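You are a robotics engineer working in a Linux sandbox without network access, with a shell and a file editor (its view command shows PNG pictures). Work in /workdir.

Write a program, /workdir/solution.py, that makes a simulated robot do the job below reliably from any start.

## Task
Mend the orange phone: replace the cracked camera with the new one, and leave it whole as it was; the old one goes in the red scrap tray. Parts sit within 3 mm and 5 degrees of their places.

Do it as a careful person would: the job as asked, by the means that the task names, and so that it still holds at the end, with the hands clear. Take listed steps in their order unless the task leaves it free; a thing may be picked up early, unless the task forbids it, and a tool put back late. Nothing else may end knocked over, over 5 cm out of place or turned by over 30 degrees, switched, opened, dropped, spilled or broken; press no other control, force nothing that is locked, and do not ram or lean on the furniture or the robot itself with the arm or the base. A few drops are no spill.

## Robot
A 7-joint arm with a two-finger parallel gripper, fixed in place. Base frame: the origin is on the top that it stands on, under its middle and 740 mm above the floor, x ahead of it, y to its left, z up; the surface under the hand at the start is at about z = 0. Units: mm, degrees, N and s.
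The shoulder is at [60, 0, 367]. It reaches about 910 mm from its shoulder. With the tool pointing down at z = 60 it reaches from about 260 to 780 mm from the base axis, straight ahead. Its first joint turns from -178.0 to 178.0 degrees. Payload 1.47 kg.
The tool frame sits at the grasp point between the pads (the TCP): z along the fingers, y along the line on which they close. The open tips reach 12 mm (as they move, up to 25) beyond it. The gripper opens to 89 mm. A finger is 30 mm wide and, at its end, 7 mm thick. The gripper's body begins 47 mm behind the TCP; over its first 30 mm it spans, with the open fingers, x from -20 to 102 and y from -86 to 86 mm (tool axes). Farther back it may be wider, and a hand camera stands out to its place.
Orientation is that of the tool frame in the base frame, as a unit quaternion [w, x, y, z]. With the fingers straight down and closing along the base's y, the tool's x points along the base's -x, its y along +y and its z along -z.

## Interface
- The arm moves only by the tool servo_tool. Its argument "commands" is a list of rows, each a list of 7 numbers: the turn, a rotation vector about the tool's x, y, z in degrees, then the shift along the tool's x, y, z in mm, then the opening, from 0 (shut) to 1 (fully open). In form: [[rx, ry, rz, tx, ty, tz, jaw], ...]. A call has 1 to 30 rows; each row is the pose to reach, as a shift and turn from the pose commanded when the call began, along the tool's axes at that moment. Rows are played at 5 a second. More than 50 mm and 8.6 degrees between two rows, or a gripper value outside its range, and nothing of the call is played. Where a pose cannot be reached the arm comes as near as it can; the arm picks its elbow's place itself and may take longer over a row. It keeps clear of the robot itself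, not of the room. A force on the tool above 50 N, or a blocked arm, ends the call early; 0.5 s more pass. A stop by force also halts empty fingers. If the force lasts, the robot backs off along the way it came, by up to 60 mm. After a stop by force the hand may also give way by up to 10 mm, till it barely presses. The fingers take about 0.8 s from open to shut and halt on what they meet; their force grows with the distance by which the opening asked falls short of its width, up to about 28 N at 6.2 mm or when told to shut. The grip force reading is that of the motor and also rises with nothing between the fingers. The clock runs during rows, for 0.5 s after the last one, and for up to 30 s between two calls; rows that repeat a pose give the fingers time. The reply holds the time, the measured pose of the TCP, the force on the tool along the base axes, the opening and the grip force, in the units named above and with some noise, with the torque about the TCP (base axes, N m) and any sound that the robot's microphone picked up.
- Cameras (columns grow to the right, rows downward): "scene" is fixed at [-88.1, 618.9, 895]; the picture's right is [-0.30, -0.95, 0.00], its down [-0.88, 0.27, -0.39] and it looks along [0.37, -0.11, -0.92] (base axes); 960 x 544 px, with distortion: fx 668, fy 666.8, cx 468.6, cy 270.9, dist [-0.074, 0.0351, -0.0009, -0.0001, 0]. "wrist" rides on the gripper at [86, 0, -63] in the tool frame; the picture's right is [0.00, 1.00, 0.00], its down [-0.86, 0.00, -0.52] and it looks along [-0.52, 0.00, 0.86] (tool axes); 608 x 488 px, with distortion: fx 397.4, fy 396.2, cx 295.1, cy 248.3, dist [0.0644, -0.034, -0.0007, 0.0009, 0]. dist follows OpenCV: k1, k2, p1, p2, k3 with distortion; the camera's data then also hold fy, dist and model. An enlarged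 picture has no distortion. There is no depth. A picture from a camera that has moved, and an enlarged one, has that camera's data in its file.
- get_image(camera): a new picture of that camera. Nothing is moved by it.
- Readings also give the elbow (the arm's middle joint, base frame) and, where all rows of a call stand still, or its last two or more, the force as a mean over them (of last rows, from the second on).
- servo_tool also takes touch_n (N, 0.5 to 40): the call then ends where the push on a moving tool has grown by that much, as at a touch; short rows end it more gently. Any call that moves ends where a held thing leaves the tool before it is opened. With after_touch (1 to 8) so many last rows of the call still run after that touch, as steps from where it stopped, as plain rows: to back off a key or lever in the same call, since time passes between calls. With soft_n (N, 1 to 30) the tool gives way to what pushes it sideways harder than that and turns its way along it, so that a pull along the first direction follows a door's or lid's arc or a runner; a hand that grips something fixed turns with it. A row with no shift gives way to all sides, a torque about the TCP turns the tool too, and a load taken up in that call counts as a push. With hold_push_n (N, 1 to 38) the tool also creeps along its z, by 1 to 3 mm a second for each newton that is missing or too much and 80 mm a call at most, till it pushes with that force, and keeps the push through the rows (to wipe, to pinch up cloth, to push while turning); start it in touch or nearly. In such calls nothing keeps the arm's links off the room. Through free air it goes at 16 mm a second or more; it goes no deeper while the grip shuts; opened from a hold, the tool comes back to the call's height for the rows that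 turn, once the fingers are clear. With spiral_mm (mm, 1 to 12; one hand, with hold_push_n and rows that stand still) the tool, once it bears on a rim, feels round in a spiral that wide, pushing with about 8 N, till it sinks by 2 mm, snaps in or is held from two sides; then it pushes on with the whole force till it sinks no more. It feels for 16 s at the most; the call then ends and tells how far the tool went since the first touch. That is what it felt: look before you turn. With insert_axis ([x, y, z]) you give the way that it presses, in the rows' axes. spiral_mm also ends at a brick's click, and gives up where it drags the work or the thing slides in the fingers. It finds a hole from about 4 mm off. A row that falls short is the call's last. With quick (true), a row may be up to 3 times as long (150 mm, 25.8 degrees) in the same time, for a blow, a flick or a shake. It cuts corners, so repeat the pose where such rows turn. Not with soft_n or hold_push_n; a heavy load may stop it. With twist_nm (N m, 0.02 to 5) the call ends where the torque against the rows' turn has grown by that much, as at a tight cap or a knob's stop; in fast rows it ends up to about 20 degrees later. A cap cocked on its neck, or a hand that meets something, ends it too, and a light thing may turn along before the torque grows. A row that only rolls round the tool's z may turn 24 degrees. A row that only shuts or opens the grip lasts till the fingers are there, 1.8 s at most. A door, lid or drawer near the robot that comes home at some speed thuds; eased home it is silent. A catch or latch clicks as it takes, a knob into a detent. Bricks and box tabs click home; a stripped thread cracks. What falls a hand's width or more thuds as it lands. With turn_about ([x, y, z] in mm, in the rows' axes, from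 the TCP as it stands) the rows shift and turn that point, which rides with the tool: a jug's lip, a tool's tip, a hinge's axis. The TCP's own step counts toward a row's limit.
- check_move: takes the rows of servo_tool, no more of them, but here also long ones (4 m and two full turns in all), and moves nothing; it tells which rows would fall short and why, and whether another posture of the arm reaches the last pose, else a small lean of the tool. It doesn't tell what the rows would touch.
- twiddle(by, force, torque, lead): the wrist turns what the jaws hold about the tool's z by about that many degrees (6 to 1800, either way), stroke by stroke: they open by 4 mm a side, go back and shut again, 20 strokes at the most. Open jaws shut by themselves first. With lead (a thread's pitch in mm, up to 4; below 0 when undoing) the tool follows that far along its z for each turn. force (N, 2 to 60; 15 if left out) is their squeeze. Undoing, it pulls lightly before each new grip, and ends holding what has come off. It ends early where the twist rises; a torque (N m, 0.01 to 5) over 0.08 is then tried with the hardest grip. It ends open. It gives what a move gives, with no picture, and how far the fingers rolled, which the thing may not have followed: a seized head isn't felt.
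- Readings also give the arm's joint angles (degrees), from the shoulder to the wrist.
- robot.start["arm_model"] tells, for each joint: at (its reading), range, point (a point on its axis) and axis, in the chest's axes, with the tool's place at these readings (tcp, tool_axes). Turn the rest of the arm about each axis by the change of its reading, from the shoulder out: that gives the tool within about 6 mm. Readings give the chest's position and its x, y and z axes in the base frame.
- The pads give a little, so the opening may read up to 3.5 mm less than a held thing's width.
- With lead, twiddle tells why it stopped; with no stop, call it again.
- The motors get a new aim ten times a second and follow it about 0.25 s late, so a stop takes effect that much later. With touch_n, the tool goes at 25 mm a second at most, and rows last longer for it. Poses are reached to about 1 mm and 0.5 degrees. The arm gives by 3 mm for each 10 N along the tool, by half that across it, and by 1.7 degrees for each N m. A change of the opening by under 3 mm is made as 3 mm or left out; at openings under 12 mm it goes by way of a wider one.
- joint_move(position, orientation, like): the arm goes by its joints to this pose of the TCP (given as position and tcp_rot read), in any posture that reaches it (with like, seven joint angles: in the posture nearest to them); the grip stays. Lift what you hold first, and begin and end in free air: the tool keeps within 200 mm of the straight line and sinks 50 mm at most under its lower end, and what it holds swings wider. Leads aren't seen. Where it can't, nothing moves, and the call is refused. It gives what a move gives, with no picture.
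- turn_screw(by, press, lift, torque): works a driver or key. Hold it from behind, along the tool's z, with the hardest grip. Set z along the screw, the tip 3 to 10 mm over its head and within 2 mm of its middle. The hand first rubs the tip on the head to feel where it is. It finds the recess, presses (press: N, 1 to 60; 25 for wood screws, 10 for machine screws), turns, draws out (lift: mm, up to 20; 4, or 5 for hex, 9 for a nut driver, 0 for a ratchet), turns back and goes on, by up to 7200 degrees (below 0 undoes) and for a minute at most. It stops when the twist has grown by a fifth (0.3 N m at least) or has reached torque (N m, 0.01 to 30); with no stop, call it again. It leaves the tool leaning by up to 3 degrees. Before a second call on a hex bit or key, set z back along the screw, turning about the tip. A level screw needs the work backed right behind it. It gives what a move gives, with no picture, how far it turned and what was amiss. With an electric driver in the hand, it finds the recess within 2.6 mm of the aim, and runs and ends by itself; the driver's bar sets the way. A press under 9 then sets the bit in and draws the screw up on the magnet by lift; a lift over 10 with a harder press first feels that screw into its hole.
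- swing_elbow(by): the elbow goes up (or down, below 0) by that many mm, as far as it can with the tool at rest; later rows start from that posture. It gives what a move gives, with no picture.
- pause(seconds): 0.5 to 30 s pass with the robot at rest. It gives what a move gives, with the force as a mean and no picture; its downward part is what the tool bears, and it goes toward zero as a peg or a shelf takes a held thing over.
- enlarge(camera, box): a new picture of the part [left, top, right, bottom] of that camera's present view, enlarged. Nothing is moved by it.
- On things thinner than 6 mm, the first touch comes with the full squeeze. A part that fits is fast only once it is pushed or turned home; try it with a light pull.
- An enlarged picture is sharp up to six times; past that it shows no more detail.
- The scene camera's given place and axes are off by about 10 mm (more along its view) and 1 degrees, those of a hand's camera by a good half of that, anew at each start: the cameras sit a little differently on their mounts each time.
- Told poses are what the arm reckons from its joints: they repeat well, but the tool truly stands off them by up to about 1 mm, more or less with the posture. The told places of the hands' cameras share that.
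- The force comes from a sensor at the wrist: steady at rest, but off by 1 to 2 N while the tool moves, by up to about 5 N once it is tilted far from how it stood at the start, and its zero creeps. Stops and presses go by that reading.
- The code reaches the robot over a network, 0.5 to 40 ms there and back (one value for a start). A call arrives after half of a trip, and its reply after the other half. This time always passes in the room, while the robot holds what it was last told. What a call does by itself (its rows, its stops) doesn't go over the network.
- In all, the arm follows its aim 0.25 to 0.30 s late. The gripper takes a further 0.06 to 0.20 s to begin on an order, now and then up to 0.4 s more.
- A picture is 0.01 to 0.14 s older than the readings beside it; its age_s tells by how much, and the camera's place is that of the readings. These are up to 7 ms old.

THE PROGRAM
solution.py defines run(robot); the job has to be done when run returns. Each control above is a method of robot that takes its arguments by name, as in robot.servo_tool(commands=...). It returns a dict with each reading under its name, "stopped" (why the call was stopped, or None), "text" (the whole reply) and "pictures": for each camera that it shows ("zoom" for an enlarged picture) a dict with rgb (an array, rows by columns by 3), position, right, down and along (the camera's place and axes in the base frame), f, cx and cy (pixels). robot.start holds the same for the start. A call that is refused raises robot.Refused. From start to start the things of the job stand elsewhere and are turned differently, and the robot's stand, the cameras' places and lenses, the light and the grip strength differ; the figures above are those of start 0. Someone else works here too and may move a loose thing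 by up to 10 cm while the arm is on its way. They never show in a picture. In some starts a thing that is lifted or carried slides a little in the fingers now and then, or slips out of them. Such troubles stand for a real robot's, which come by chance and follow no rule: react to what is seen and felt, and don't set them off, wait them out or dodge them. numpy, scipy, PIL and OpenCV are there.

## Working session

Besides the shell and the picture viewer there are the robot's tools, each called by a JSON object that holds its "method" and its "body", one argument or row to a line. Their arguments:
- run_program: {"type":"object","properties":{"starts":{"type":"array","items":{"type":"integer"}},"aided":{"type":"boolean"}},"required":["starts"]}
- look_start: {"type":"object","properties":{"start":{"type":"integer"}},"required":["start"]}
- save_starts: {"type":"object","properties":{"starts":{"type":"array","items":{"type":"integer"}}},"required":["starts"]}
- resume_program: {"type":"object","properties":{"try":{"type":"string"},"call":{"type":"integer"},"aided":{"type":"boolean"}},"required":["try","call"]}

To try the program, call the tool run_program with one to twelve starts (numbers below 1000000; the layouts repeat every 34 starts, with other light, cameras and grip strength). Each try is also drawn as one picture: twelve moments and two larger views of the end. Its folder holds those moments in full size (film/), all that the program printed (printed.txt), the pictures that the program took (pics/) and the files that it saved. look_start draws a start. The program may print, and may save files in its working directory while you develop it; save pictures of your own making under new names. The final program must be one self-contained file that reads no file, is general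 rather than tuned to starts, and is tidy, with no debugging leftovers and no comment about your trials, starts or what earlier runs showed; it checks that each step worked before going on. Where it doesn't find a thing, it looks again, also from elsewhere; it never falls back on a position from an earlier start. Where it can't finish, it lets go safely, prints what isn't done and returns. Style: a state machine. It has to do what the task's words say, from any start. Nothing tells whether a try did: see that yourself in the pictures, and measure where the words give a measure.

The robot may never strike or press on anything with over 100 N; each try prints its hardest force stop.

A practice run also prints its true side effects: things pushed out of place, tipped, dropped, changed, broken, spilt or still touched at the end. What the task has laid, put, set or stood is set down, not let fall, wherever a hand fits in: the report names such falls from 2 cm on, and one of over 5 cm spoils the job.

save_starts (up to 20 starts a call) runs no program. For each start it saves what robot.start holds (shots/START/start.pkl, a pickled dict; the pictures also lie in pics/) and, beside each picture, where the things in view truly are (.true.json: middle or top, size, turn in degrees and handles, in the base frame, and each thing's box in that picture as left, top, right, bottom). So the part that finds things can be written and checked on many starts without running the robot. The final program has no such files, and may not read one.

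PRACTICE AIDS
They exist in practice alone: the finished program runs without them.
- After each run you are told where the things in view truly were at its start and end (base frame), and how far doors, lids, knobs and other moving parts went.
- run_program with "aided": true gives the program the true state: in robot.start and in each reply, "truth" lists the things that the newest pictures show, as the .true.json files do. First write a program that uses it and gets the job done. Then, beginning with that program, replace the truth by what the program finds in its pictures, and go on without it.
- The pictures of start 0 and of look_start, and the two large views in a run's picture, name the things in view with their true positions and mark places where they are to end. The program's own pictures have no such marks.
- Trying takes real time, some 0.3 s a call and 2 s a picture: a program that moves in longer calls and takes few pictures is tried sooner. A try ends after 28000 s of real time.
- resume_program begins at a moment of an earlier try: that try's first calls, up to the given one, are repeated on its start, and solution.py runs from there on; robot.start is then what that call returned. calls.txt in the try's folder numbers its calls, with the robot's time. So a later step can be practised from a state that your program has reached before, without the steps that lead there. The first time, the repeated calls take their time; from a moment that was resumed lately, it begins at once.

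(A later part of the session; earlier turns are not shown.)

```bash
cd /workdir; cat dev/vis.py dev/debug.py dev/drops.py dev/replay.py dev/build.sh
```

```text
# ---------------------------------------------------------------- edge models

def outline(x, y, length, width, radius, spacing, top=0.0, bottom=None, rounding=0.0, hole=False):
    """Points round a rounded rectangle: place, normal into the air, top, bottom, rounding."""
    half = np.array([length, width]) / 2 - radius
    rows = []
    for side in range(4):
        normal, along = direction(90 * side), direction(90 * side + 90)
        out, span = abs(half @ normal), abs(half @ along)
        count = int(round(2 * span / spacing))
        rows += [(normal * (out + radius) + along * span * ((2 * k + 1) / count - 1), normal) for k in range(count)]
        count = int(round(np.pi / 2 * radius / spacing))
        for k in range(count):
            bend = direction(90 * (side + (k + 0.5) / count))
            rows.append((normal * out + along * span + bend * radius, bend))
    return np.array([[x + place[0], y + place[1], *(-normal if hole else normal),
                      top, top if bottom is None else bottom, rounding] for place, normal in rows])


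def circle(x, y, radius, spacing, **options):
    return outline(x, y, 2 * radius, 2 * radius, radius, spacing, **options)


class Shape:
    """The edges of a thing, about the middle of its top face; border tests the colours inside and outside them."""

    def __init__(self, *curves, border=None):
        table = np.vstack(curves)
        self.border = border
        self.places, self.normals = table[:, :2], table[:, 2:4]
        self.top, self.bottom, self.rounding = table[:, 4:].T
        self.radius = np.linalg.norm(self.places, axis=1).max()

    def edges(self, eye):
        """Where the edges show from an eye: a wall that faces it ends at its foot."""
        ahead = np.sum((eye[:2] - self.places) * self.normals, axis=1)
        slant = np.arctan2(np.maximum(-ahead, 0), eye[2] - self.top)
        inset = self.rounding * (1 - np.cos(slant))
        z = np.where(ahead > 0, self.bottom, self.top - self.rounding * (1 - np.sin(slant)))
        return np.column_stack([self.places - self.normals * inset[:, None], z])


class Match:
    """Edges found in a view near those of a shape, each as a plane through the camera."""

    def __init__(self, view, shape, pose, reach):
        self.view = view
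        eye = apply(inverse(pose), view.pose[:3, 3])
        points = shape.edges(eye)
        normals = np.column_stack([shape.normals, np.zeros(len(points))])
        tangents = np.cross([0, 0, 1], normals)
        self.pixel = np.linalg.norm(eye) / view.focal[0]
        reach = max(reach, 2 * self.pixel)
        step = max(self.pixel / 2, reach / 14)
        count = int(np.ceil(reach / step)) + 8
        offsets = np.arange(-count, count + 1) * step
        profile = points[:, None] + normals[:, None] * offsets[:, None]
        colours = np.mean([view.sample(view.project(apply(pose, profile + tangents[:, None] * k * 2 * step)))
                           for k in (-1, 0, 1)], axis=0)
        slope = gaussian_filter1d(colours, 1.5, axis=1, order=1)
        strength = 3.8 * np.linalg.norm(slope, axis=2)
        before, middle, after = strength[:, :-2], strength[:, 1:-1], strength[:, 2:]
        peaks = (middle >= before) & (middle > after) & (np.abs(offsets[1:-1]) <= reach)
        if shape.border is not None and self.pixel < 0.5:
            peaks[:, 6:-6] &= shape.border(colours[:, :-14], colours[:, 14:])
        merit = peaks * middle / (middle + 25) * np.exp(-(offsets[1:-1] / reach) ** 2)
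        best = (np.arange(len(points)), merit.argmax(axis=1))
        bend = np.minimum(before[best] - 2 * middle[best] + after[best], -1e-6)
        found = offsets[1:-1][best[1]] + step * np.clip(0.5 * (before[best] - after[best]) / bend, -1, 1)
        seen = view.sees(apply(pose, points))
        keep = seen & peaks[best] & (middle[best] > 13)
        planes = np.cross(points + normals * found[:, None] - eye, tangents)
        planes /= np.linalg.norm(planes, axis=1, keepdims=True)
        self.points = points[keep]
        self.planes = planes[keep] @ (inverse(view.pose) @ pose)[:3, :3].T
        self.weights = np.minimum(middle[best][keep] / 40, 1)
        self.seen, self.total = seen.sum(), len(points)

    def misfit(self, pose, camera=None):
        local = apply(inverse(self.view.pose if camera is None else camera) @ pose, self.points)
        return np.sum(local * self.planes, axis=1)

    def agreeing(self, pose):
        return np.sum(np.abs(self.misfit(pose)) < 0.25 + 0.7 * self.pixel)


def soften(residuals, scale):
    """Residuals whose squares sum to a loss that forgives outliers."""
    return np.sign(residuals) * np.sqrt(np.log1p((residuals / scale) ** 2))


LEVEL = (9, 9, 0.01, 0.01, 0.01, 9)


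def fit(views, shape, start, slack=LEVEL, reach=3.0, shown=0.6):
    """Fits a shape to views and gives its pose and the share of its edges that were found.

    slack is the doubt in shift and turn, shown the share of the shape that has to be in sight.
    """
    change = np.zeros(6)
    slack = np.asarray(slack, float)
    for share in (1, 0.7, 0.45, 0.3, 0.2):
        span = max(reach * share, 0.7)
        matches = [Match(view, shape, start @ rigid(change[:3], change[3:]), span) for view in views]

        def residuals(trial):
            pose = start @ rigid(trial[:3], trial[3:])
            return np.concatenate([trial / slack] + [
                0.6 * match.weights * soften(match.misfit(pose), span / 4) for match in matches])

        change = least_squares(residuals, change, x_scale=np.minimum(slack, 1), max_nfev=12).x
    pose = start @ rigid(change[:3], change[3:])
    seen = sum(max(match.seen, shown * match.total) for match in matches)
    return pose, sum(match.agreeing(pose) for match in matches) / seen


def search(view, shape, grid, z, yaws, count=3):
    """The level poses at which a shape agrees best with the edges of a view."""
    image, valid = view.plan(grid, z)
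    image = cv2.GaussianBlur(image, (0, 0), 0.8)
    gx, gy = cv2.Sobel(image, cv2.CV_32F, 1, 0) / 8, cv2.Sobel(image, cv2.CV_32F, 0, 1) / 8
    field = np.dstack([(gx * gx - gy * gy).sum(-1), 2 * (gx * gy).sum(-1)])
    field *= (valid / ((gx * gx + gy * gy).sum(-1) + 30))[..., None]
    half = int(shape.radius / grid.step) + 2
    field = cv2.copyMakeBorder(cv2.GaussianBlur(field, (0, 0), 0.8), *[half] * 4, cv2.BORDER_CONSTANT)
    upper = shape.top > -3
    angles = np.arctan2(shape.normals[upper, 1], shape.normals[upper, 0])
    found = []
    for yaw in yaws:
        cells = np.round(shape.places[upper] @ flat(0, 0, 0, yaw)[:2, :2].T / grid.step).astype(int) + half
        doubled = 2 * (angles + np.radians(yaw))
        template = np.zeros((2 * half + 1, 2 * half + 1, 2), np.float32)
        np.add.at(template, (cells[:, 1], cells[:, 0]), np.column_stack([np.cos(doubled), np.sin(doubled)]))
        _, score, _, cell = cv2.minMaxLoc(cv2.matchTemplate(field, template, cv2.TM_CCORR))
        found.append((score, flat(*grid.place(cell), z, yaw)))
    poses = []
    for _, pose in sorted(found, key=lambda entry: -entry[0]):
        if all(np.linalg.norm(pose[:2, 3] - other[:2, 3]) > 6 or abs(wrap(yaw_of(pose) - yaw_of(other))) > 12
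               for other in poses):
            poses.append(pose)
    return poses[:count]


SCREWS = Shape(*[circle(72 * i, 42 * j, 4.05, 0.8) for i in (-1, 1) for j in (-1, 1)])
SCREW_HEIGHT, CASE_HEIGHT = 12.0, 36.0
CASE = Shape(outline(0, 0, 124.6, 61.6, 9, 3, bottom=-11.5, rounding=2.5),
             outline(47.6, 0, 17, 45.4, 4, 2, bottom=-1.4, hole=True),
             border=lambda inside, outside: (inside[..., 0] > 1.3 * inside[..., 2] + 6) & ~is_orange(outside))
SHELL = Shape(outline(0, 0, 121, 58, 7, 3, bottom=-10.3, rounding=1.5),
              outline(48, 0, 14.8, 43.6, 2.8, 2), circle(21.6, 0, 4.9, 1.5))
SHIELD = Shape(outline(0, 0, 37.7, 53.8, 1.5, 3, bottom=-0.8), circle(-8.6, -0.5, 4.95, 1),
               outline(-13.1, -13, 5.4, 4.4, 0, 1.2), outline(-4.05, -12.95, 6.9, 6.5, 0, 1.2),
               outline(-5.2, 12.75, 6.2, 6.5, 0, 1.2))
BRACKET = Shape(outline(0, 0, 14, 47.8, 1.2, 1.5, bottom=-0.4),
                *[circle(0, y, radius, 1, bottom=-0.4, hole=True)
                  for y, radius in ((-14.3, 3.75), (-0.5, 4.6), (14.5, 5.4))])
CAMERA = Shape(outline(0, 0, 12.8, 12.8, 0.8, 0.8, rounding=0.25), circle(0, 0, 5.25, 0.7), circle(0, 0, 4.25, 1.5))
CAMERA_BACK = Shape(outline(0, 0, 12.8, 12.8, 0.8, 0.8, rounding=0.25))
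TRAY = Shape(outline(0, 0, 82, 100, 11, 3, bottom=-4), outline(25.5, 0, 13.2, 49, 0, 3, top=-12))


# ---------------------------------------------------------------- finding things

def blobs(mask, grid, least):
    """The patches of a mask that cover at least so many square mm, largest first, as places."""
    count, labels, stats, _ = cv2.connectedComponentsWithStats(mask.astype(np.uint8))
    order = sorted(range(1, count), key=lambda k: -stats[k, cv2.CC_STAT_AREA])
    return [grid.place(np.argwhere(labels == k)[:, ::-1]) for k in order
            if stats[k, cv2.CC_STAT_AREA] * grid.step ** 2 >= least]


def disc(diameter, grid):
    size = 2 * int(diameter / grid.step / 2) + 1
    return cv2.getStructuringElement(cv2.MORPH_ELLIPSE, (size, size))


def morph(mask, operation, diameter, grid):
    return cv2.morphologyEx(mask.astype(np.uint8), operation, disc(diameter, grid)) > 0


def channels(image):
    return np.moveaxis(image + 4, -1, 0)


def is_orange(image):
    red, green, blue = channels(image)
    return (red > 1.55 * green) & (green > 1.6 * blue)


def is_blue(image):
    red, green, blue = channels(image)
    return (blue > 1.55 * red) & (blue > 1.3 * green)


def is_red(image):
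    red, green, blue = channels(image)
    return (red > 1.5 * green) & (green < 1.6 * blue)


def is_green(image):
    red, green, blue = channels(image)
    return (green > 1.5 * red) & (green > 1.3 * blue)


def is_gold(image):
    red, green, blue = channels(image)
    return (green > 0.6 * red) & (green < 1.04 * red) & (green > 1.4 * blue) & (green - blue > 14)


def share_of(test, view, pose, places):
    """The share of these places on a thing whose colour passes a test."""
    points = apply(pose, places)
    seen = view.sees(points)
    return float(test(view.sample(view.project(points)[None])[0][seen]).mean()) if seen.any() else 0.0


def patch(length, width, x=0.0, y=0.0, z=0.0):
    return np.array([[x + a * length, y + b * width, z]
                     for a in np.linspace(-0.5, 0.5, 7) for b in np.linspace(-0.5, 0.5, 7)])


def spot_phone(view, grid):
    """The pose of the phone in its jig, from a view of the whole bench; None if it does not show."""
    image, valid = view.plan(grid, CASE_HEIGHT)
    orange = morph(is_orange(cv2.GaussianBlur(image, (0, 0), 1)) & valid, cv2.MORPH_OPEN, 10, grid)
    jig = np.vstack([patch(120, 6, y=side * 42, z=SCREW_HEIGHT - CASE_HEIGHT) for side in (-1, 1)])
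    best, best_share = None, 0.5
    for places in blobs(orange, grid, 3000):
        centre, sides, angle = cv2.minAreaRect(places.astype(np.float32))
        if not (48 < min(sides) < 80 and 90 < max(sides) < 150):
            continue
        angle += 90 * (sides[0] < sides[1])
        yaws = angle + np.add.outer([0, 180], [-4, -2, 0, 2, 4]).ravel()
        for guess in search(view, CASE, Grid.around(centre, 90, 1.0), CASE_HEIGHT, yaws):
            pose, share = fit([view], CASE, guess, (9, 9, 9, 0.01, 0.01, 9), 4)
            window = share_of(is_orange, view, pose, patch(8, 30, x=47.6))
            if share > best_share and window < 0.5 and share_of(is_blue, view, pose, jig) > 0.3:
                best, best_share = moved(pose, view.slide_to(pose[:3, 3], CASE_HEIGHT) - pose[:3, 3]), share
    return best


def calibrate(views):
    """From views of the jig's screws: how the hand's camera sits off its told pose, and where the jig is."""
    def unpack(values):
        return rigid(values[:3], values[3:6]), flat(values[6], values[7], SCREW_HEIGHT, values[8])

    def misfits(values):
        error, jig = unpack(values)
        return np.concatenate([match.misfit(jig, match.view.pose @ error) for match in matches])

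    guesses = []
    for view in views:
        case = search(view, CASE, Grid.around((0, 0), 95, 1.0), CASE_HEIGHT, (-2, 0, 2), 1)[0]
        for reach in (7, 3):
            case, _ = fit([view], CASE, case, (9, 9, 9, 0.5, 0.5, 3), reach)
        guesses.append(case @ rigid((0, 0, SCREW_HEIGHT - CASE_HEIGHT)))
    doubt = np.array([10, 10, 10, 1, 1, 1, 20, 20, 5])
    values = np.zeros(9)
    for scales in ((10, 1.5), (1.5, 0.5)):
        matches = [Match(view, SCREWS, fit([view], SCREWS, guess, (2, 2, 2, 0.5, 0.5, 1), 2.5)[0], 0.8)
                   for view, guess in zip(views, guesses)]
        for scale in scales:
            values = least_squares(lambda trial: np.r_[soften(misfits(trial), scale), trial / doubt], values).x
        error, jig = unpack(values)
        guesses = [view.pose @ inverse(view.pose @ error) @ jig for view in views]
    agreeing = np.sum(np.abs(misfits(values)) < 0.6) / (len(views) * len(SCREWS.places))
    return error, moved(jig, (0, 0, -SCREW_HEIGHT)), agreeing


# ======== DEBUG
import time as _time, traceback as _tb
np.set_printoptions(suppress=True, linewidth=170, precision=1)
_LOG = []
def _log(*a):
    _LOG.append(' '.join(map(str, a)))
    open('log.txt', 'w').write('\n'.join(_LOG) + '\n')
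def _six(T):
    return None if T is None else np.r_[T[:3, 3], turn_of(T)]
class _Robot:
    def __init__(s, r):
        s.verbose = False
        s.r, s.start, s.Refused, s.n, s.truth, s.brief = r, r.start, r.Refused, 0, {}, []
    def __getattr__(s, name):
        f = getattr(s.r, name)
        def call(**kw):
            s.n += 1
            out = f(**kw)
            for t in out.get('truth') or []: s.truth[t['name']] = (s.n, t)
            if name == 'servo_tool':
                opts = {k: v for k, v in kw.items() if k != 'commands'}
                if 'hold_push_n' in opts or out['stopped'] or out.get('heard') or s.verbose:
                    P = inverse(s.rep.hand.frame) @ tool_pose(out)
                    _log('     #', s.n, opts, P[:3, 3], 'F', np.array(out.get('mean force', out['contact_force'])), 'w', out['width'], out.get('heard', ''), (out['stopped'] or '').replace('the force on the tool changed by as much as was asked','touch').split('; the commanded')[0][:150])
            return out
        return call
def _truth(rep):
    n, t = rep.robot.truth.get(rep.part.name, (0, None))
    if t is None or n < rep.robot.n - 1: return ''
    return f"truth {apply(inverse(rep.hand.frame), t['centre'])} top {t['foot_top_z'][1]} yaw {wrap(t['yaw'] + 90 - yaw_of(rep.hand.frame)):.1f} tilt {t['tilt']}"
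def _wrap(name, show):
    f = getattr(Repair, name)
    def g(self, *a, **k):
        out = f(self, *a, **k)
        _log('   ', name, self.robot.n, show(self, out, a))
        return out
    setattr(Repair, name, g)
_wrap('refit', lambda s, o, a: f"{_six(o[0])} share {o[1]:.2f} moved {_six(inverse(a[0]) @ o[0])} {_truth(s)}")
_wrap('inspect_camera', lambda s, o, a: f"{_six(a[0])[:3]} -> {_six(o)} {s.part.attitude} {_truth(s)}")
_wrap('inspect_layer', lambda s, o, a: f"{_six(a[0])} -> {_six(o)} {_truth(s)}")
_wrap('survey', lambda s, o, a: f"tray {_six(s.bench.tray)}")
_wrap('grip', lambda s, o, a: f"tool {s.hand.pose[:3, 3]} head {yaw_of(s.hand.pose):.0f} w {s.hand.width} hold {s.hold[:3, 3]}")
_wrap('insert', lambda s, o, a: f"home {a[0][:3, 3]} {yaw_of(a[0]):.1f} at {s.hand.pose[:3, 3]} {yaw_of(s.hand.pose):.1f} {o}")
_wrap('release', lambda s, o, a: f"{_six(s.part.place)}")
_sj = Repair.sight_jig
def _s(self, *a):
    f = self.hand.frame; _sj(self, *a); _log('    jig', _six(inverse(f) @ self.hand.frame)[[0, 1, 2, 5]] if f is not self.hand.frame else 'unseen', np.array(self.hand.reading['joint angles']).round())
Repair.sight_jig = _s
_unload = Hand.unload
def _u(self):
    self.robot.verbose = True; _unload(self); self.robot.verbose = False
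#Hand.unload = _u
def run(robot):
    r = _Robot(robot); rep = r.rep = Repair(r); state = rep.find_phone; t0 = _time.time(); troubles = 0
    while state is not None:
        name = state.__name__
        if name not in ('choose_step', 'deliver'): _log(name, rep.part.name, 'call', r.n, 't', rep.hand.reading.get('time_s'))
        try:
            state = state()
        except (Trouble, robot.Refused) as trouble:
            rep.trouble = trouble; state = rep.recover; troubles += 'forced' not in str(trouble)
            _log('!!', r.n, trouble)
            if 'forced' not in str(trouble): print(r.n, name, str(trouble)[:130])
            if troubles >= MAX_TROUBLES: print('debug stop'); break
        except Exception:
            _log(_tb.format_exc()); print(_tb.format_exc()[-900:]); break
    print('calls', r.n, 't', rep.hand.reading.get('time_s'), 'real', round(_time.time() - t0))
MAX_TROUBLES = 3
MAX_TROUBLES = 4
_done = set(); _co = Repair.carry_over; _rng = np.random.default_rng(int(_time.time() * 1000) % 2**31)
def _drop(self, goal):
    part, hand = self.part, self.hand; key = (part.name, self.scrapped)
    if key not in _done and not self.is_squashed() and not part.is_camera:
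        _done.add(key)
        a, b = (hand.pose @ self.hold)[:2, 3], (goal @ self.hold)[:2, 3]
        near, far = (b, a) if self.scrapped else (a, b)
        d = _rng.uniform(0, 85); p = near + d * (far - near) / np.linalg.norm(far - near)
        _co(self, moved(goal, (*(p - b), 0)))
        hand.set_opening(hand.width + 10, 4)
        self.eyes.look()
        raise Trouble(f'forced drop of {part.name} at {p} -> {_truth(self)}')
    return _co(self, goal)
Repair.carry_over = _drop
import sys, glob, json, pickle, os
exec(''.join(open(f'/workdir/dev/{n}.py').read() for n in ('core','vis','hand','bench','job')))
from PIL import Image
np.set_printoptions(suppress=True,linewidth=170,precision=2)
def load(path):
    p=json.load(open(path[:-4]+'.json')); p['rgb']=np.array(Image.open(path).convert('RGB')); return p
def six(T): return np.r_[T[:3,3],turn_of(T)]
_s=pickle.load(open('/workdir/shots/0/start.pkl','rb'))
MOUNT=inverse(tool_pose(_s))@camera_pose(_s['pictures']['wrist'])
class Run:
    def __init__(s,d,verbose=False):
        s.d=f'/workdir/runs/{d}'; s.files=sorted(glob.glob(s.d+'/pics/*.png'))
        s.frame=np.eye(4); s.error=np.eye(4); s.gains=np.ones(3)
        f=[x for x in s.files if not os.path.basename(x).startswith('000')]
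        p=load(f[0]); phone=spot_phone(View(p,camera_pose(p)),Grid((-900,-900),(900,900),3.0))
        s.frame=flat(*phone[:2,3],0,yaw_of(phone))
        grid=Grid.around((-40,0),170,2.0)
        s.gains=BENCH_COLOUR/bench_colour(*s.view(f[1]).plan(grid,0))
        phone=spot_phone(s.view(f[2]),grid); s.frame=s.frame@flat(*phone[:2,3],0,yaw_of(phone))
        s.calfiles=f[3:9]; s.frame0=s.frame
        s.views=[s.view(x) for x in f[3:9]]
        e,j,share=calibrate(s.views); s.error=e; s.frame=s.frame@j; s.share=share
        if verbose: print(d,'error',six(e),'jig',six(j),'share',round(share,2))
    def view(s,f,w=OPEN):
        if isinstance(f,int): f=glob.glob(s.d+f'/pics/{f:03d}_*.png')[0]
        p=load(f); told=inverse(s.frame)@camera_pose(p)
        return View(p,told@s.error,told@inverse(MOUNT),w,s.gains)
def draw(view,shape,pose,size=(608,488),r=2):
    im=np.clip(view.rgb,0,255).astype(np.uint8); im=cv2.resize(im,None,fx=2,fy=2)
    pts=apply(pose,shape.edges(apply(inverse(pose),view.pose[:3,3]))); px=view.project(pts)
    for p,s in zip(px,view.sees(pts)): cv2.circle(im,tuple(np.round(p*2+0.5).astype(int).tolist()),r,(0,255,0) if s else (255,0,255),-1)
    return cv2.resize(im,size,interpolation=cv2.INTER_AREA)
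def sheet(ims,cols,path='/tmp/m1.png'):
    ims=ims+[ims[0]*0]*(-len(ims)%cols); Image.fromarray(np.vstack([np.hstack(ims[k:k+cols]) for k in range(0,len(ims),cols)])).save(path)
#!/bin/bash
cd /workdir
cat dev/core.py dev/vis.py dev/hand.py dev/bench.py dev/job.py > dev/clean.py
if [ "$1" = debug ]; then cat dev/clean.py dev/debug.py > solution.py; else cp dev/clean.py solution.py; fi
python3 -m py_compile solution.py && python3 -m pyflakes dev/clean.py 2>/dev/null; wc -l solution.py
```

```bash
cd /workdir; cat runs/052_start16/log.txt | cut -c1-220; ls runs/052_start16
```

```text
find_phone new camera call 0 t 0.0
measure_jig new camera call 2 t 1.6
    jig [-1.   0.7 -0.  -0. ] [  50.   29.  -32.  124.   27.   34. -136.]
    survey 31 tray [-163.8   47.    15.3   -0.     0.   133. ]
check_new_camera new camera call 31 t 34.5
    jig [ 0.   0.1 -0.1 -0. ] [  51.   29.  -32.  124.   28.   34. -137.]
    inspect_camera 45 [ 74.9 173.9   4. ] -> [ 77.3 173.9   4.4   0.    0.   74.4] up truth [ 75.8 170.8   2.2] top 5.0 yaw -105.9 tilt 0
    jig [-0.1 -0.2  0.   0. ] [  51.   29.  -32.  124.   28.   34. -136.]
    survey 52 tray [-162.5   46.2   15.4   -0.     0.   133. ]
pull_off bumper case call 52 t 56.9
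    refit 56 [ 0.6  0.  36.   0.  -0.   0. ] share 0.93 moved [ 0.6  0.   0.   0.  -0.   0. ] truth [-1.5 -3.2 31.1] top 37.0 yaw 0.1 tilt 0
    grip 65 tool [ 0.6 -0.3 47.8] head 180 w 61.9 hold [-0.1  0.3 11.8]
    refit 67 [ 0.2 -0.2 36.5  0.  -0.   0.1] share 0.81 moved [-0.4 -0.2  0.5  0.   0.   0. ] truth [-1.5 -3.2 31.1] top 37.0 yaw 0.1 tilt 0
     # 68 {} [ 0.4  0.3 63.8] F [-0.3 -0.1 -0.2] w 61.9 pop 
lay_aside bumper case call 68 t 74.0
     # 71 {'touch_n': 3} [  -8.4 -120.7   26. ] F [-0.3 -0.5  0.5] w 61.6  stopped in row 7: touch
    release 73 [  -9.5 -120.3   13.     0.     0.     0.1]
    jig [-0.2  0.1  0.   0. ] [  58.   32.  -40.  124.   35.   36. -142.]
    survey 81 tray [-163.    46.5   15.4   -0.     0.   133. ]
pull_off rear shell call 81 t 95.1
    refit 85 [ 0.1  0.1 34.1  0.  -0.   0. ] share 0.97 moved [ 0.1  0.1  0.   0.  -0.   0. ] truth [-1.3 -3.3 30.1] top 35.0 yaw 0.1 tilt 0
    grip 93 tool [-0.1 -0.1 49. ] head 180 w 58.0 hold [-0.2  0.2 14.9]
    refit 95 [-0.2  0.1 34.4  0.  -0.   0. ] share 0.94 moved [-0.3  0.   0.3  0.  -0.  -0. ] truth [-1.3 -3.3 30.1] top 35.0 yaw 0.1 tilt 0
     # 96 {} [-0.1  0.  65.1] F [0.1 0.  0. ] w 58.0 pop 
lay_aside rear shell call 96 t 111.8
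     # 99 {'touch_n': 3} [  -8.7 -205.3   25.9] F [-0.3 -0.1  0.5] w 58.0  stopped in row 9: touch
    release 101 [  -9.5 -204.9   11.9    0.     0.     0.4]
    jig [ 0.7 -0.3 -0.  -0. ] [  41.   26.  -22.  125.   19.   32. -131.]
    survey 109 tray [-162.1   46.3   15.4   -0.     0.   133. ]
pull_off top shield call 109 t 134.3
    refit 113 [37.1 -0.3 33.   0.  -0.  -0.1] share 0.95 moved [ 0.4 -0.3 -0.   0.  -0.  -0.1] truth [35.5 -2.2 29.1] top 34.0 yaw 0.2 tilt 0
    grip 121 tool [37.5 -0.7 50.8] head 180 w 54.0 hold [ 0.4  0.3 17.8]
    refit 123 [37.   0.  33.4  0.  -0.  -0.2] share 0.87 moved [-0.1  0.3  0.4  0.  -0.  -0.1] truth [35.5 -2.2 29.1] top 34.0 yaw 0.2 tilt 0
     # 124 {} [37.4 -0.9 67.3] F [ 0.2  0.1 -0.2] w 54.0 pop 
lay_aside top shield call 124 t 150.6
     # 127 {'touch_n': 3} [  91.9 -115.    28.4] F [-0.5 -0.3  0.7] w 54.0  stopped in row 9: touch
    release 129 [  90.5 -114.7   10.6    0.     0.    -0.1]
    jig [-0.3  0.2  0.3  0.1] [  42.   26.  -23.  125.   19.   32. -131.]
    survey 137 tray [-163.    46.9   15.3   -0.     0.   132.9]
pull_off lens bracket call 137 t 172.3
    refit 141 [48.7 -0.4 32.2  0.  -0.  -0.4] share 0.98 moved [ 0.7 -0.4  0.   0.  -0.  -0.4] truth [47.1 -2.5 29.8] top 33.0 yaw 0.1 tilt 0
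     # 147 {} [49.1  0.  52.9] F [-1.1 -1.1  3.1] w 47.9 pop 
    grip 148 tool [49.1  0.  52.9] head 180 w 47.9 hold [ 0.4 -0.5 20.7]
    refit 150 [48.4  0.1 32.4  0.  -0.  -0.2] share 0.84 moved [-0.4  0.5  0.2  0.  -0.   0.1] truth [47.1 -2.5 29.8] top 33.0 yaw 0.1 tilt 0
lay_aside lens bracket call 151 t 187.7
     # 155 {'touch_n': 3} [  76.1 -190.4   27.8] F [-0.5 -0.3  0.7] w 47.9  stopped in row 9: touch
    release 157 [  74.8 -190.1    7.6    0.     0.    -0.3]
    jig [ 0.9 -0.5 -0.2 -0.1] [  31.   25.  -12.  125.   10.   31. -124.]
    survey 165 tray [-162.4   46.1   15.4   -0.     0.   132.8]
pull_off cracked camera call 165 t 211.3
    refit 169 [48.7 14.1 30.7  0.   0.  -0.1] share 1.00 moved [ 0.7 -0.9 -0.   0.   0.  -0.1] truth [46.2 12.3 29. ] top 31.0 yaw 0.2 tilt 0
     # 172 {'touch_n': 3} [49.  20.1 55.9] F [ 0.1 -0.4  0.4] w 17.6  stopped in row 3: touch
     # 173 {} [48.2 20.7 56.8] F [-1.4  0.4  2.1] w 13.0 pop 
    grip 174 tool [48.2 20.7 56.8] head 90 w 13.0 hold [-6.4  0.4 26.2]
    refit 176 [48.8 13.9 30.7  0.  -0.  -0.3] share 0.77 moved [ 0.2 -0.2 -0.   0.  -0.  -0.3] truth [46.2 12.3 29. ] top 32.0 yaw 0.2 tilt 0
scrap cracked camera call 177 t 226.6
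     # 181 {'touch_n': 3} [-157.3   45.5   33.5] F [ 0.1 -0.1  0.7] w 13.0  stopped in row 9: touch
    release 183 [-157.2   40.1    7.8    0.     0.     0. ]
    jig [-1.5  0.7  0.2  0. ] [  58.   32.  -40.  124.   35.   36. -142.]
    survey 192 tray [-164.2   46.7   15.4   -0.     0.   132.9]
fetch cracked camera call 192 t 252.7
    inspect_camera 198 [-157.2   40.1    7.8] -> [-156.3   39.     7.8    0.     0.    -0.1] up truth [-156.7   35.8    5.8] top 9.0 yaw 0.1 tilt 0
    jig [-0.3  0.3 -0.1  0. ] [  68.   38.  -51.  122.   46.   42. -149.]
    survey 206 tray [-162.8   46.1   15.4   -0.     0.   132.9]
fetch new camera call 206 t 267.9
    inspect_camera 212 [ 77.3 173.9   4.4] -> [ 77.6 173.7   4.4   0.    0.   74.5] up truth [ 76.8 170.3   2. ] top 5.0 yaw -105.9 tilt 0
pick_up new camera call 212 t 273.0
    refit 216 [ 77.4 172.3   4.4   0.    0.  -15.4] share 1.00 moved [ 0.2 -1.4 -0.   0.   0.   0.1] truth [ 76.8 170.3   2. ] top 5.0 yaw -105.9 tilt 0
     # 220 {'touch_n': 3} [ 79.  178.6  30.6] F [-0.5 -0.1  1.2] w 19.1  stopped in row 3: touch
!! 220 a finger met something beside the new camera
recover new camera call 220 t 284.4
    jig [ 1.6 -0.9 -0.  -0.1] [  33.   25.  -15.  125.   12.   31. -126.]
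    survey 232 tray [-159.7   45.9   16.1    0.    -0.   132.9]
fetch new camera call 232 t 302.7
    inspect_camera 238 [ 77.6 173.7   4.4] -> [ 76.8 173.8   4.4   0.    0.   74.4] up truth [ 74.9 171.3   2. ] top 5.0 yaw -105.8 tilt 0
pick_up new camera call 238 t 307.7
    refit 242 [ 76.7 172.8   4.3   0.   -0.  -15.5] share 1.00 moved [ 0.1 -1.  -0.1  0.   0.   0.1] truth [ 74.9 171.3   2. ] top 5.0 yaw -105.8 tilt 0
     # 246 {'touch_n': 3} [ 78.7 178.4  30.5] F [-0.7 -0.3  1.3] w 19.4  stopped in row 3: touch
!! 246 a finger met something beside the new camera
recover new camera call 246 t 319.2
    jig [-1.3  0.6 -0.1  0. ] [  62.   34.  -44.  123.   39.   38. -144.]
    survey 256 tray [-163.8   47.2   15.4   -0.     0.   133. ]
fetch new camera call 256 t 335.1
    inspect_camera 262 [ 76.8 173.8   4.4] -> [ 77.5 173.9   4.4   0.    0.   74.4] up truth [ 76.3 170.6   2.1] top 5.0 yaw -105.9 tilt 0
pick_up new camera call 262 t 340.1
    refit 266 [ 77.2 172.1   4.4   0.    0.  -15.4] share 1.00 moved [ 0.2 -1.9 -0.   0.   0.   0.2] truth [ 76.3 170.6   2.1] top 5.0 yaw -105.9 tilt 0
     # 270 {'touch_n': 3} [ 79.4 178.1  30.7] F [-0.4  0.   0.9] w 19.1  stopped in row 2: touch
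!! 270 a finger met something beside the new camera
calls.txt
film
film.png
log.txt
pics
printed.txt
solution.py
```

```bash
cd /workdir; for d in runs/05[02]_start*; do echo $d; grep -E "^    grip" $d/log.txt | awk '{printf "%s ", $0; print ""}' | sed -E 's/ +/ /g' | cut -c1-110; done | head -170
```

```text
runs/050_start0
 grip 56 tool [ 0.2 0.3 48.4] head 180 w 61.7 hold [ 0.3 -0.3 12.4] 
 grip 83 tool [-0.1 0.2 48.9] head -180 w 58.1 hold [ 0.1 -0.2 14.8] 
 grip 112 tool [36.8 0.2 50.3] head -180 w 54.0 hold [ 0.1 -0.1 17.3] 
 grip 139 tool [48.2 0.3 50.9] head -180 w 48.0 hold [ 0.1 -0.1 18.7] 
 grip 166 tool [48.8 20.7 52.9] head 89 w 13.2 hold [-6. 0. 22.1] 
 grip 213 tool [92.2 49.8 26.8] head -158 w 13.2 hold [ 1. -1.5 22.4] 
 grip 244 tool [-119.6 -0.6 26.4] head 90 w 12.7 hold [-6.1 0.6 22. ] 
 grip 290 tool [ 74.5 -190. 27.1] head -180 w 48.0 hold [ 0.2 0.1 19.5] 
 grip 333 tool [ 90.9 -114.7 27.3] head -180 w 54.0 hold [ 0.5 0.1 16.7] 
 grip 384 tool [ -11.7 -204.9 26.7] head 180 w 58.1 hold [-0.6 0.3 14.8] 
 grip 440 tool [ -8.8 -119.6 26.6] head -180 w 43.2 hold [-0.3 -0.1 13.5] 
runs/050_start11
 grip 56 tool [-0.1 -0.3 48.2] head -180 w 61.7 hold [ 0.1 0.5 12.2] 
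 grip 83 tool [-0.1 -0.3 48.7] head 180 w 58.1 hold [ 0. 0.5 14.6] 
 grip 112 tool [36.9 -0.4 50.7] head -180 w 54.1 hold [-0. 0.6 17.7] 
 grip 138 tool [48.7 0. 51.4] head -180 w 47.9 hold [ 0.2 0.2 19.2] 
 grip 165 tool [48.3 20.3 52.3] head 90 w 12.9 hold [-5.7 0.1 21.9] 
 grip 208 tool [142.1 60.9 25.8] head -167 w 12.9 hold [-5.8 0. 22.1] 
 grip 271 tool [-105.8 0.8 24.3] head -180 w 47.9 hold [ 0. -0.3 18.7] 
 grip 313 tool [ 89.4 -115.1 28.1] head 180 w 54.1 hold [ 0.4 -0.1 17.5] 
 grip 364 tool [ 30.3 -205.2 26.6] head -180 w 58.1 hold [-0.1 0.3 14.7] 
 grip 416 tool [ -9.6 -120.3 26.4] head 180 w 45.2 hold [-0.5 0.1 13.4] 
runs/050_start19
 grip 59 tool [ 0.4 -0.6 47.9] head -180 w 61.6 hold [ 0.6 0.7 11.9] 
 grip 86 tool [ 0.2 -0.7 48.9] head 180 w 58.0 hold [ 0.1 0.9 14.8] 
 grip 115 tool [36.7 -0.4 50.2] head 180 w 54.0 hold [-0. 0.6 17.2] 
 grip 141 tool [48.3 -0.4 51.2] head 180 w 48.0 hold [ 0.1 0.8 19. ] 
 grip 168 tool [47.9 20.9 52.5] head 90 w 12.8 hold [-6.2 0.7 22. ] 
runs/050_start3
 grip 56 tool [-0.1 -0.8 48.2] head 180 w 61.5 hold [ 0.1 0.7 12.2] 
 grip 84 tool [-0.2 -0.9 48.2] head -180 w 58.1 hold [-0.1 0.9 14. ] 
 grip 111 tool [36.8 -0.9 50.9] head -180 w 54.1 hold [ 0.1 0.9 17.9] 
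 grip 137 tool [48.8 -1.1 51.4] head -180 w 47.9 hold [ 0.3 0.9 19.2] 
 grip 164 tool [48.5 20.3 52.7] head 90 w 12.9 hold [-6. 0.1 22.2] 
 grip 209 tool [ 33.3 -106.9 25.9] head 122 w 13.3 hold [-5.8 0.1 22. ] 
runs/050_start7
 grip 61 tool [-0.1 0.8 48.6] head -180 w 61.5 hold [ 0.1 -0.7 12.6] 
 grip 90 tool [-0.3 -0.4 48. ] head -180 w 58.0 hold [ 0. -0.6 13.9] 
 grip 118 tool [36.7 0.9 50.5] head 180 w 54.1 hold [-0.1 -0.7 17.5] 
 grip 146 tool [47.8 0.7 51.5] head -180 w 47.9 hold [-0.3 -0.8 19.3] 
 grip 175 tool [48.5 21.1 53.1] head 90 w 12.8 hold [-6.2 0.1 22.3] 
 grip 221 tool [163.9 16.4 29. ] head 176 w 18.0 hold [10.5 -0.2 22.9] 
 grip 263 tool [-116.4 -111.7 26.4] head 45 w 12.8 hold [-11.3 -0.1 22. ] 
 grip 297 tool [-135.6 -69.1 26.3] head 90 w 12.8 hold [-6. -0.2 21.9] 
 grip 347 tool [ 73.9 -192.6 27.5] head -180 w 47.9 hold [-0.2 0.8 19.9] 
 grip 397 tool [ 91.3 -116.4 27.7] head -180 w 54.1 hold [ 0.2 0.4 17.1] 
 grip 452 tool [ -10.3 -200.6 26.7] head -180 w 58.0 hold [-0. -0.2 14.8] 
 grip 513 tool [ -10.1 -119.9 27.1] head -180 w 45.2 hold [ 0.4 -1.2 14.1] 
runs/050_start9
 grip 57 tool [ 0.1 0. 47.7] head -180 w 61.6 hold [ 0.2 0.1 11.7] 
 grip 84 tool [-0.4 0. 48.7] head 180 w 58.0 hold [-0.3 0. 14.6] 
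 grip 112 tool [37. 0.1 50.3] head 180 w 54.0 hold [ 0.4 -0.1 17.3] 
 grip 138 tool [47.7 0. 51.4] head -180 w 47.9 hold [-0.1 -0.1 19.2] 
 grip 165 tool [48.5 20.5 52.8] head 89 w 13.2 hold [-6.2 -0. 21.8] 
 grip 210 tool [-156.3 90.8 26.3] head 55 w 12.9 hold [-6.3 -0.3 21.8] 
 grip 255 tool [ 56. -110.5 27.2] head 180 w 47.9 hold [ 0.8 -0.1 19.6] 
 grip 303 tool [ -43.9 -230.6 27.6] head 180 w 54.0 hold [ 0.6 0.2 17. ] 
 grip 356 tool [36. 99.5 25. ] head -180 w 58.0 hold [ 0. -0. 15.1] 
 grip 414 tool [ 54.2 -190.1 27.1] head 180 w 43.7 hold [ 0.1 0. 14. ] 
runs/052_start13
 grip 61 tool [ 43.5 -69.8 26.2] head -92 w 14.0 hold [-14. 0.7 21.5] 
 grip 106 tool [ 0.1 0.3 47.5] head -180 w 61.6 hold [-0.1 -0.2 11.5] 
 grip 135 tool [ 0.3 0.4 48.8] head 180 w 58.0 hold [ 0.5 -0.7 14.7] 
 grip 164 tool [36.7 0.5 50.6] head -180 w 54.0 hold [ 0. -0.4 17.6] 
 grip 192 tool [48.6 0.1 52.4] head -180 w 47.9 hold [ 0.3 -0.3 20.2] 
 grip 222 tool [48.7 20.5 51.7] head 90 w 12.9 hold [-5.7 0.2 22.2] 
 grip 273 tool [ -10.6 -107.5 27.4] head 102 w 13.2 hold [-6.4 0.1 21.7] 
 grip 324 tool [ 73.8 -191.1 26.4] head 180 w 47.9 hold [-0.4 -0.3 18.8] 
 grip 372 tool [ 85.5 -116. 27.6] head 180 w 54.0 hold [ 0.5 -0.2 17.1] 
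 grip 427 tool [-164.6 -104.9 24.7] head 180 w 58.0 hold [-0. 0.3 14.4] 
 grip 488 tool [ -11.8 -181.3 26.9] head -180 w 45.1 hold [-0.5 0.2 13.6] 
runs/052_start14
 grip 65 tool [-1.1 0.3 47.8] head -180 w 61.6 hold [-0.6 -0.2 11.8] 
 grip 93 tool [ 0.1 0.2 48.5] head -180 w 58.0 hold [ 0.1 -0.1 14.4] 
 grip 121 tool [36.7 0.3 50.3] head 180 w 54.0 hold [-0.3 -0.2 17.3] 
 grip 148 tool [47.3 0. 52.4] head -180 w 48.0 hold [-0.5 0. 20.2] 
 grip 201 tool [49.2 21.5 53.3] head 90 w 12.8 hold [-6.3 -0.5 22.7] 
 grip 250 tool [-101.2 53.5 26.8] head -172 w 12.8 hold [-6.7 -0.1 21.8] 
 grip 327 tool [ 75.7 -190.5 26.9] head -180 w 48.0 hold [-0.1 -0.3 19.5] 
 grip 375 tool [ 89.9 -116. 28.1] head -180 w 54.0 hold [-0.2 -0.2 17.6] 
 grip 439 tool [ -10.1 -201.3 26.5] head 180 w 58.0 hold [ 0.1 -0.1 14.5] 
 grip 498 tool [ -10.1 -121. 26. ] head -180 w 44.4 hold [ 0.4 0.2 13. ] 
runs/052_start15
 grip 65 tool [-0.7 0.1 46.9] head -180 w 61.5 hold [-0.1 -0.1 10.9] 
 grip 93 tool [ 0. 0.1 48.9] head -180 w 58.0 hold [ 0.2 -0.1 14.8] 
 grip 122 tool [37.3 0.2 50.1] head -180 w 53.9 hold [ 0.6 0.1 17.1] 
 grip 150 tool [48.1 0.2 51.1] head -180 w 48.4 hold [ 0. -0.1 18.9] 
 grip 178 tool [48.2 21.1 52.6] head 89 w 13.3 hold [-6.3 0.5 21.8] 
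 grip 229 tool [ 36.7 -86.5 28.3] head 114 w 12.8 hold [-6.3 -0.3 21.9] 
 grip 279 tool [ 74.5 -190.3 27.3] head -180 w 48.1 hold [ 0.1 0.6 20.1] 
 grip 322 tool [ 96.1 -114.6 27.5] head 180 w 53.9 hold [ 0.2 -0.3 17.2] 
 grip 377 tool [-155.2 0.8 24.1] head -180 w 58.0 hold [-0.4 0.3 14. ] 
 grip 432 tool [ -9.3 -159.1 26.7] head 180 w 45.2 hold [ 0.6 -0.6 13.7] 
runs/052_start16
 grip 65 tool [ 0.6 -0.3 47.8] head 180 w 61.9 hold [-0.1 0.3 11.8] 
 grip 93 tool [-0.1 -0.1 49. ] head 180 w 58.0 hold [-0.2 0.2 14.9] 
 grip 121 tool [37.5 -0.7 50.8] head 180 w 54.0 hold [ 0.4 0.3 17.8] 
 grip 148 tool [49.1 0. 52.9] head 180 w 47.9 hold [ 0.4 -0.5 20.7] 
 grip 174 tool [48.2 20.7 56.8] head 90 w 13.0 hold [-6.4 0.4 26.2] 
runs/052_start17
 grip 59 tool [ 81.8 -76.7 27.9] head -85 w 13.2 hold [-10.9 0. 23.4] 
 grip 81 tool [-8.8 0.5 62.1] head 2 w 13.2 hold [-10.7 0.2 21.5] 
 grip 126 tool [ 0.1 1.1 48.5] head 180 w 61.6 hold [ 0.2 -0.9 12.5] 
 grip 154 tool [-0.2 0.8 48.7] head 180 w 58.0 hold [-0. -0.7 14.6] 
 grip 182 tool [37.1 0.7 51.7] head -180 w 54.0 hold [ 0.5 -0.6 18.7] 
 grip 209 tool [48.1 1.1 52.3] head 180 w 48.4 hold [ 0.1 -0.8 20.1] 
 grip 237 tool [49.2 21.5 52.6] head 90 w 12.8 hold [-6.5 -0.3 21.8] 
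 grip 286 tool [ -22.9 -104. 28.1] head 88 w 12.8 hold [-6.2 -0.2 21.9] 
 grip 335 tool [ 76.5 -190.9 26.6] head -180 w 48.0 hold [ 0.2 0.1 19.2] 
 grip 382 tool [ 91.1 -116.1 27.8] head 180 w 54.0 hold [ 0.1 0.3 17.2] 
 grip 432 tool [-154.4 -1. 24.6] head 180 w 58.0 hold [ 0. 0.2 14.1] 
 grip 487 tool [ -8.7 -175.7 26.9] head 180 w 45.2 hold [ 0.5 -0.3 13.8] 
runs/052_start18
 grip 65 tool [ 0.3 0.4 48.2] head 180 w 61.6 hold [ 0.3 -0.4 12.2] 
 grip 92 tool [-0. 0.6 48.4] head -180 w 58.0 hold [ 0.3 -0.7 14.3] 
 grip 121 tool [37.1 0.4 50. ] head -180 w 54.0 hold [ 0.3 -0.2 17. ] 
 grip 148 tool [47.5 0.5 52.1] head 180 w 48.2 hold [-0.5 -0.4 19.9] 
 grip 176 tool [48.3 20.2 52.8] head 90 w 13.0 hold [-5.8 -0.1 21.9] 
 grip 225 tool [-119.5 -50.6 26.1] head 91 w 13.0 hold [-5.6 -0.5 21.8] 
 grip 261 tool [12.3 10.6 58.1] head 88 w 13.0 hold [-5.6 -0.3 22.1] 
 grip 311 tool [ 80.2 -189.5 26.9] head -179 w 47.9 hold [ 0.3 -0.3 19.3] 
 grip 358 tool [ 90. -114.2 27.9] head 180 w 54.0 hold [-0.1 -0.1 17.4] 
 grip 414 tool [ -9.7 -204.5 26.3] head 180 w 58.0 hold [-0.2 0.4 14.1] 
 grip 470 tool [ -9.3 -119.6 27.2] head 180 w 44.6 hold [ 0.8 -0.1 13.8] 
runs/052_start19
 grip 65 tool [-0.2 -0.5 48.2] head -180 w 61.6 hold [-0. 0.5 12.2] 
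 grip 93 tool [-0.3 -0.2 49.1] head -180 w 58.0 hold [-0.1 0.3 15. ] 
 grip 121 tool [36.7 -0.2 50.1] head 180 w 54.0 hold [ 0.2 0.7 17.1] 
 grip 148 tool [48.3 -0.3 51.8] head 180 w 48.0 hold [ 0.3 0.5 19.6] 
 grip 176 tool [48.1 20.9 53. ] head 90 w 12.8 hold [-6.1 0.2 21.9] 
 grip 228 tool [-100. 151. 25.9] head 166 w 13.2 hold [-10.6 -0.5 22.1] 
 grip 262 tool [ 1.2 98.6 26.1] head 90 w 12.8 hold [-6.1 -0.3 22.1] 
 grip 310 tool [ 75.5 -189.5 27.2] head 180 w 48.0 hold [ 0.5 -0.1 19.5] 
 grip 357 tool [ 90.9 -115.7 28.6] head 179 w 54.0 hold [ 0.2 0.9 17.8] 
 grip 411 tool [ -10.6 -205.3 27.3] head 180 w 58.0 hold [-0.6 0.6 14.8] 
 grip 465 tool [ -9.4 -119.5 27.5] head 180 w 44.8 hold [-0. -0.4 14.4] 
runs/052_start3
 grip 65 tool [-0.2 -0.7 48.1] head 180 w 61.5 hold [ 0.2 0.9 12.1] 
 grip 93 tool [-0.1 -0.8 48.7] head -180 w 58.1 hold [ 0.2 0.8 14.6] 
 grip 121 tool [37.5 -0.6 49.9] head -180 w 54.1 hold [ 0.4 0.7 16.9] 
 grip 148 tool [48.2 0.2 52. ] head 179 w 48.3 hold [-0.1 -0.2 19.8] 
 grip 177 tool [47.7 21.5 49.6] head 93 w 12.9 hold [-5.7 0.6 18.9] 
 grip 229 tool [ 32.8 -105.7 25.5] head 121 w 12.9 hold [-5.9 -0.3 21.7] 
 grip 280 tool [ 88.5 -192.9 27. ] head -179 w 47.9 hold [-0.2 -0.3 19.5] 
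 grip 324 tool [ 98.7 -119.6 28.3] head -180 w 54.1 hold [-0.2 -0.1 17.8] 
 grip 373 tool [ 45.5 100.3 24.1] head 180 w 58.1 hold [ 0.3 -0.5 14.2] 
 grip 426 tool [ -0.7 -174.6 26.7] head 180 w 45.2 hold [ 0.1 0.2 13.1] 
```

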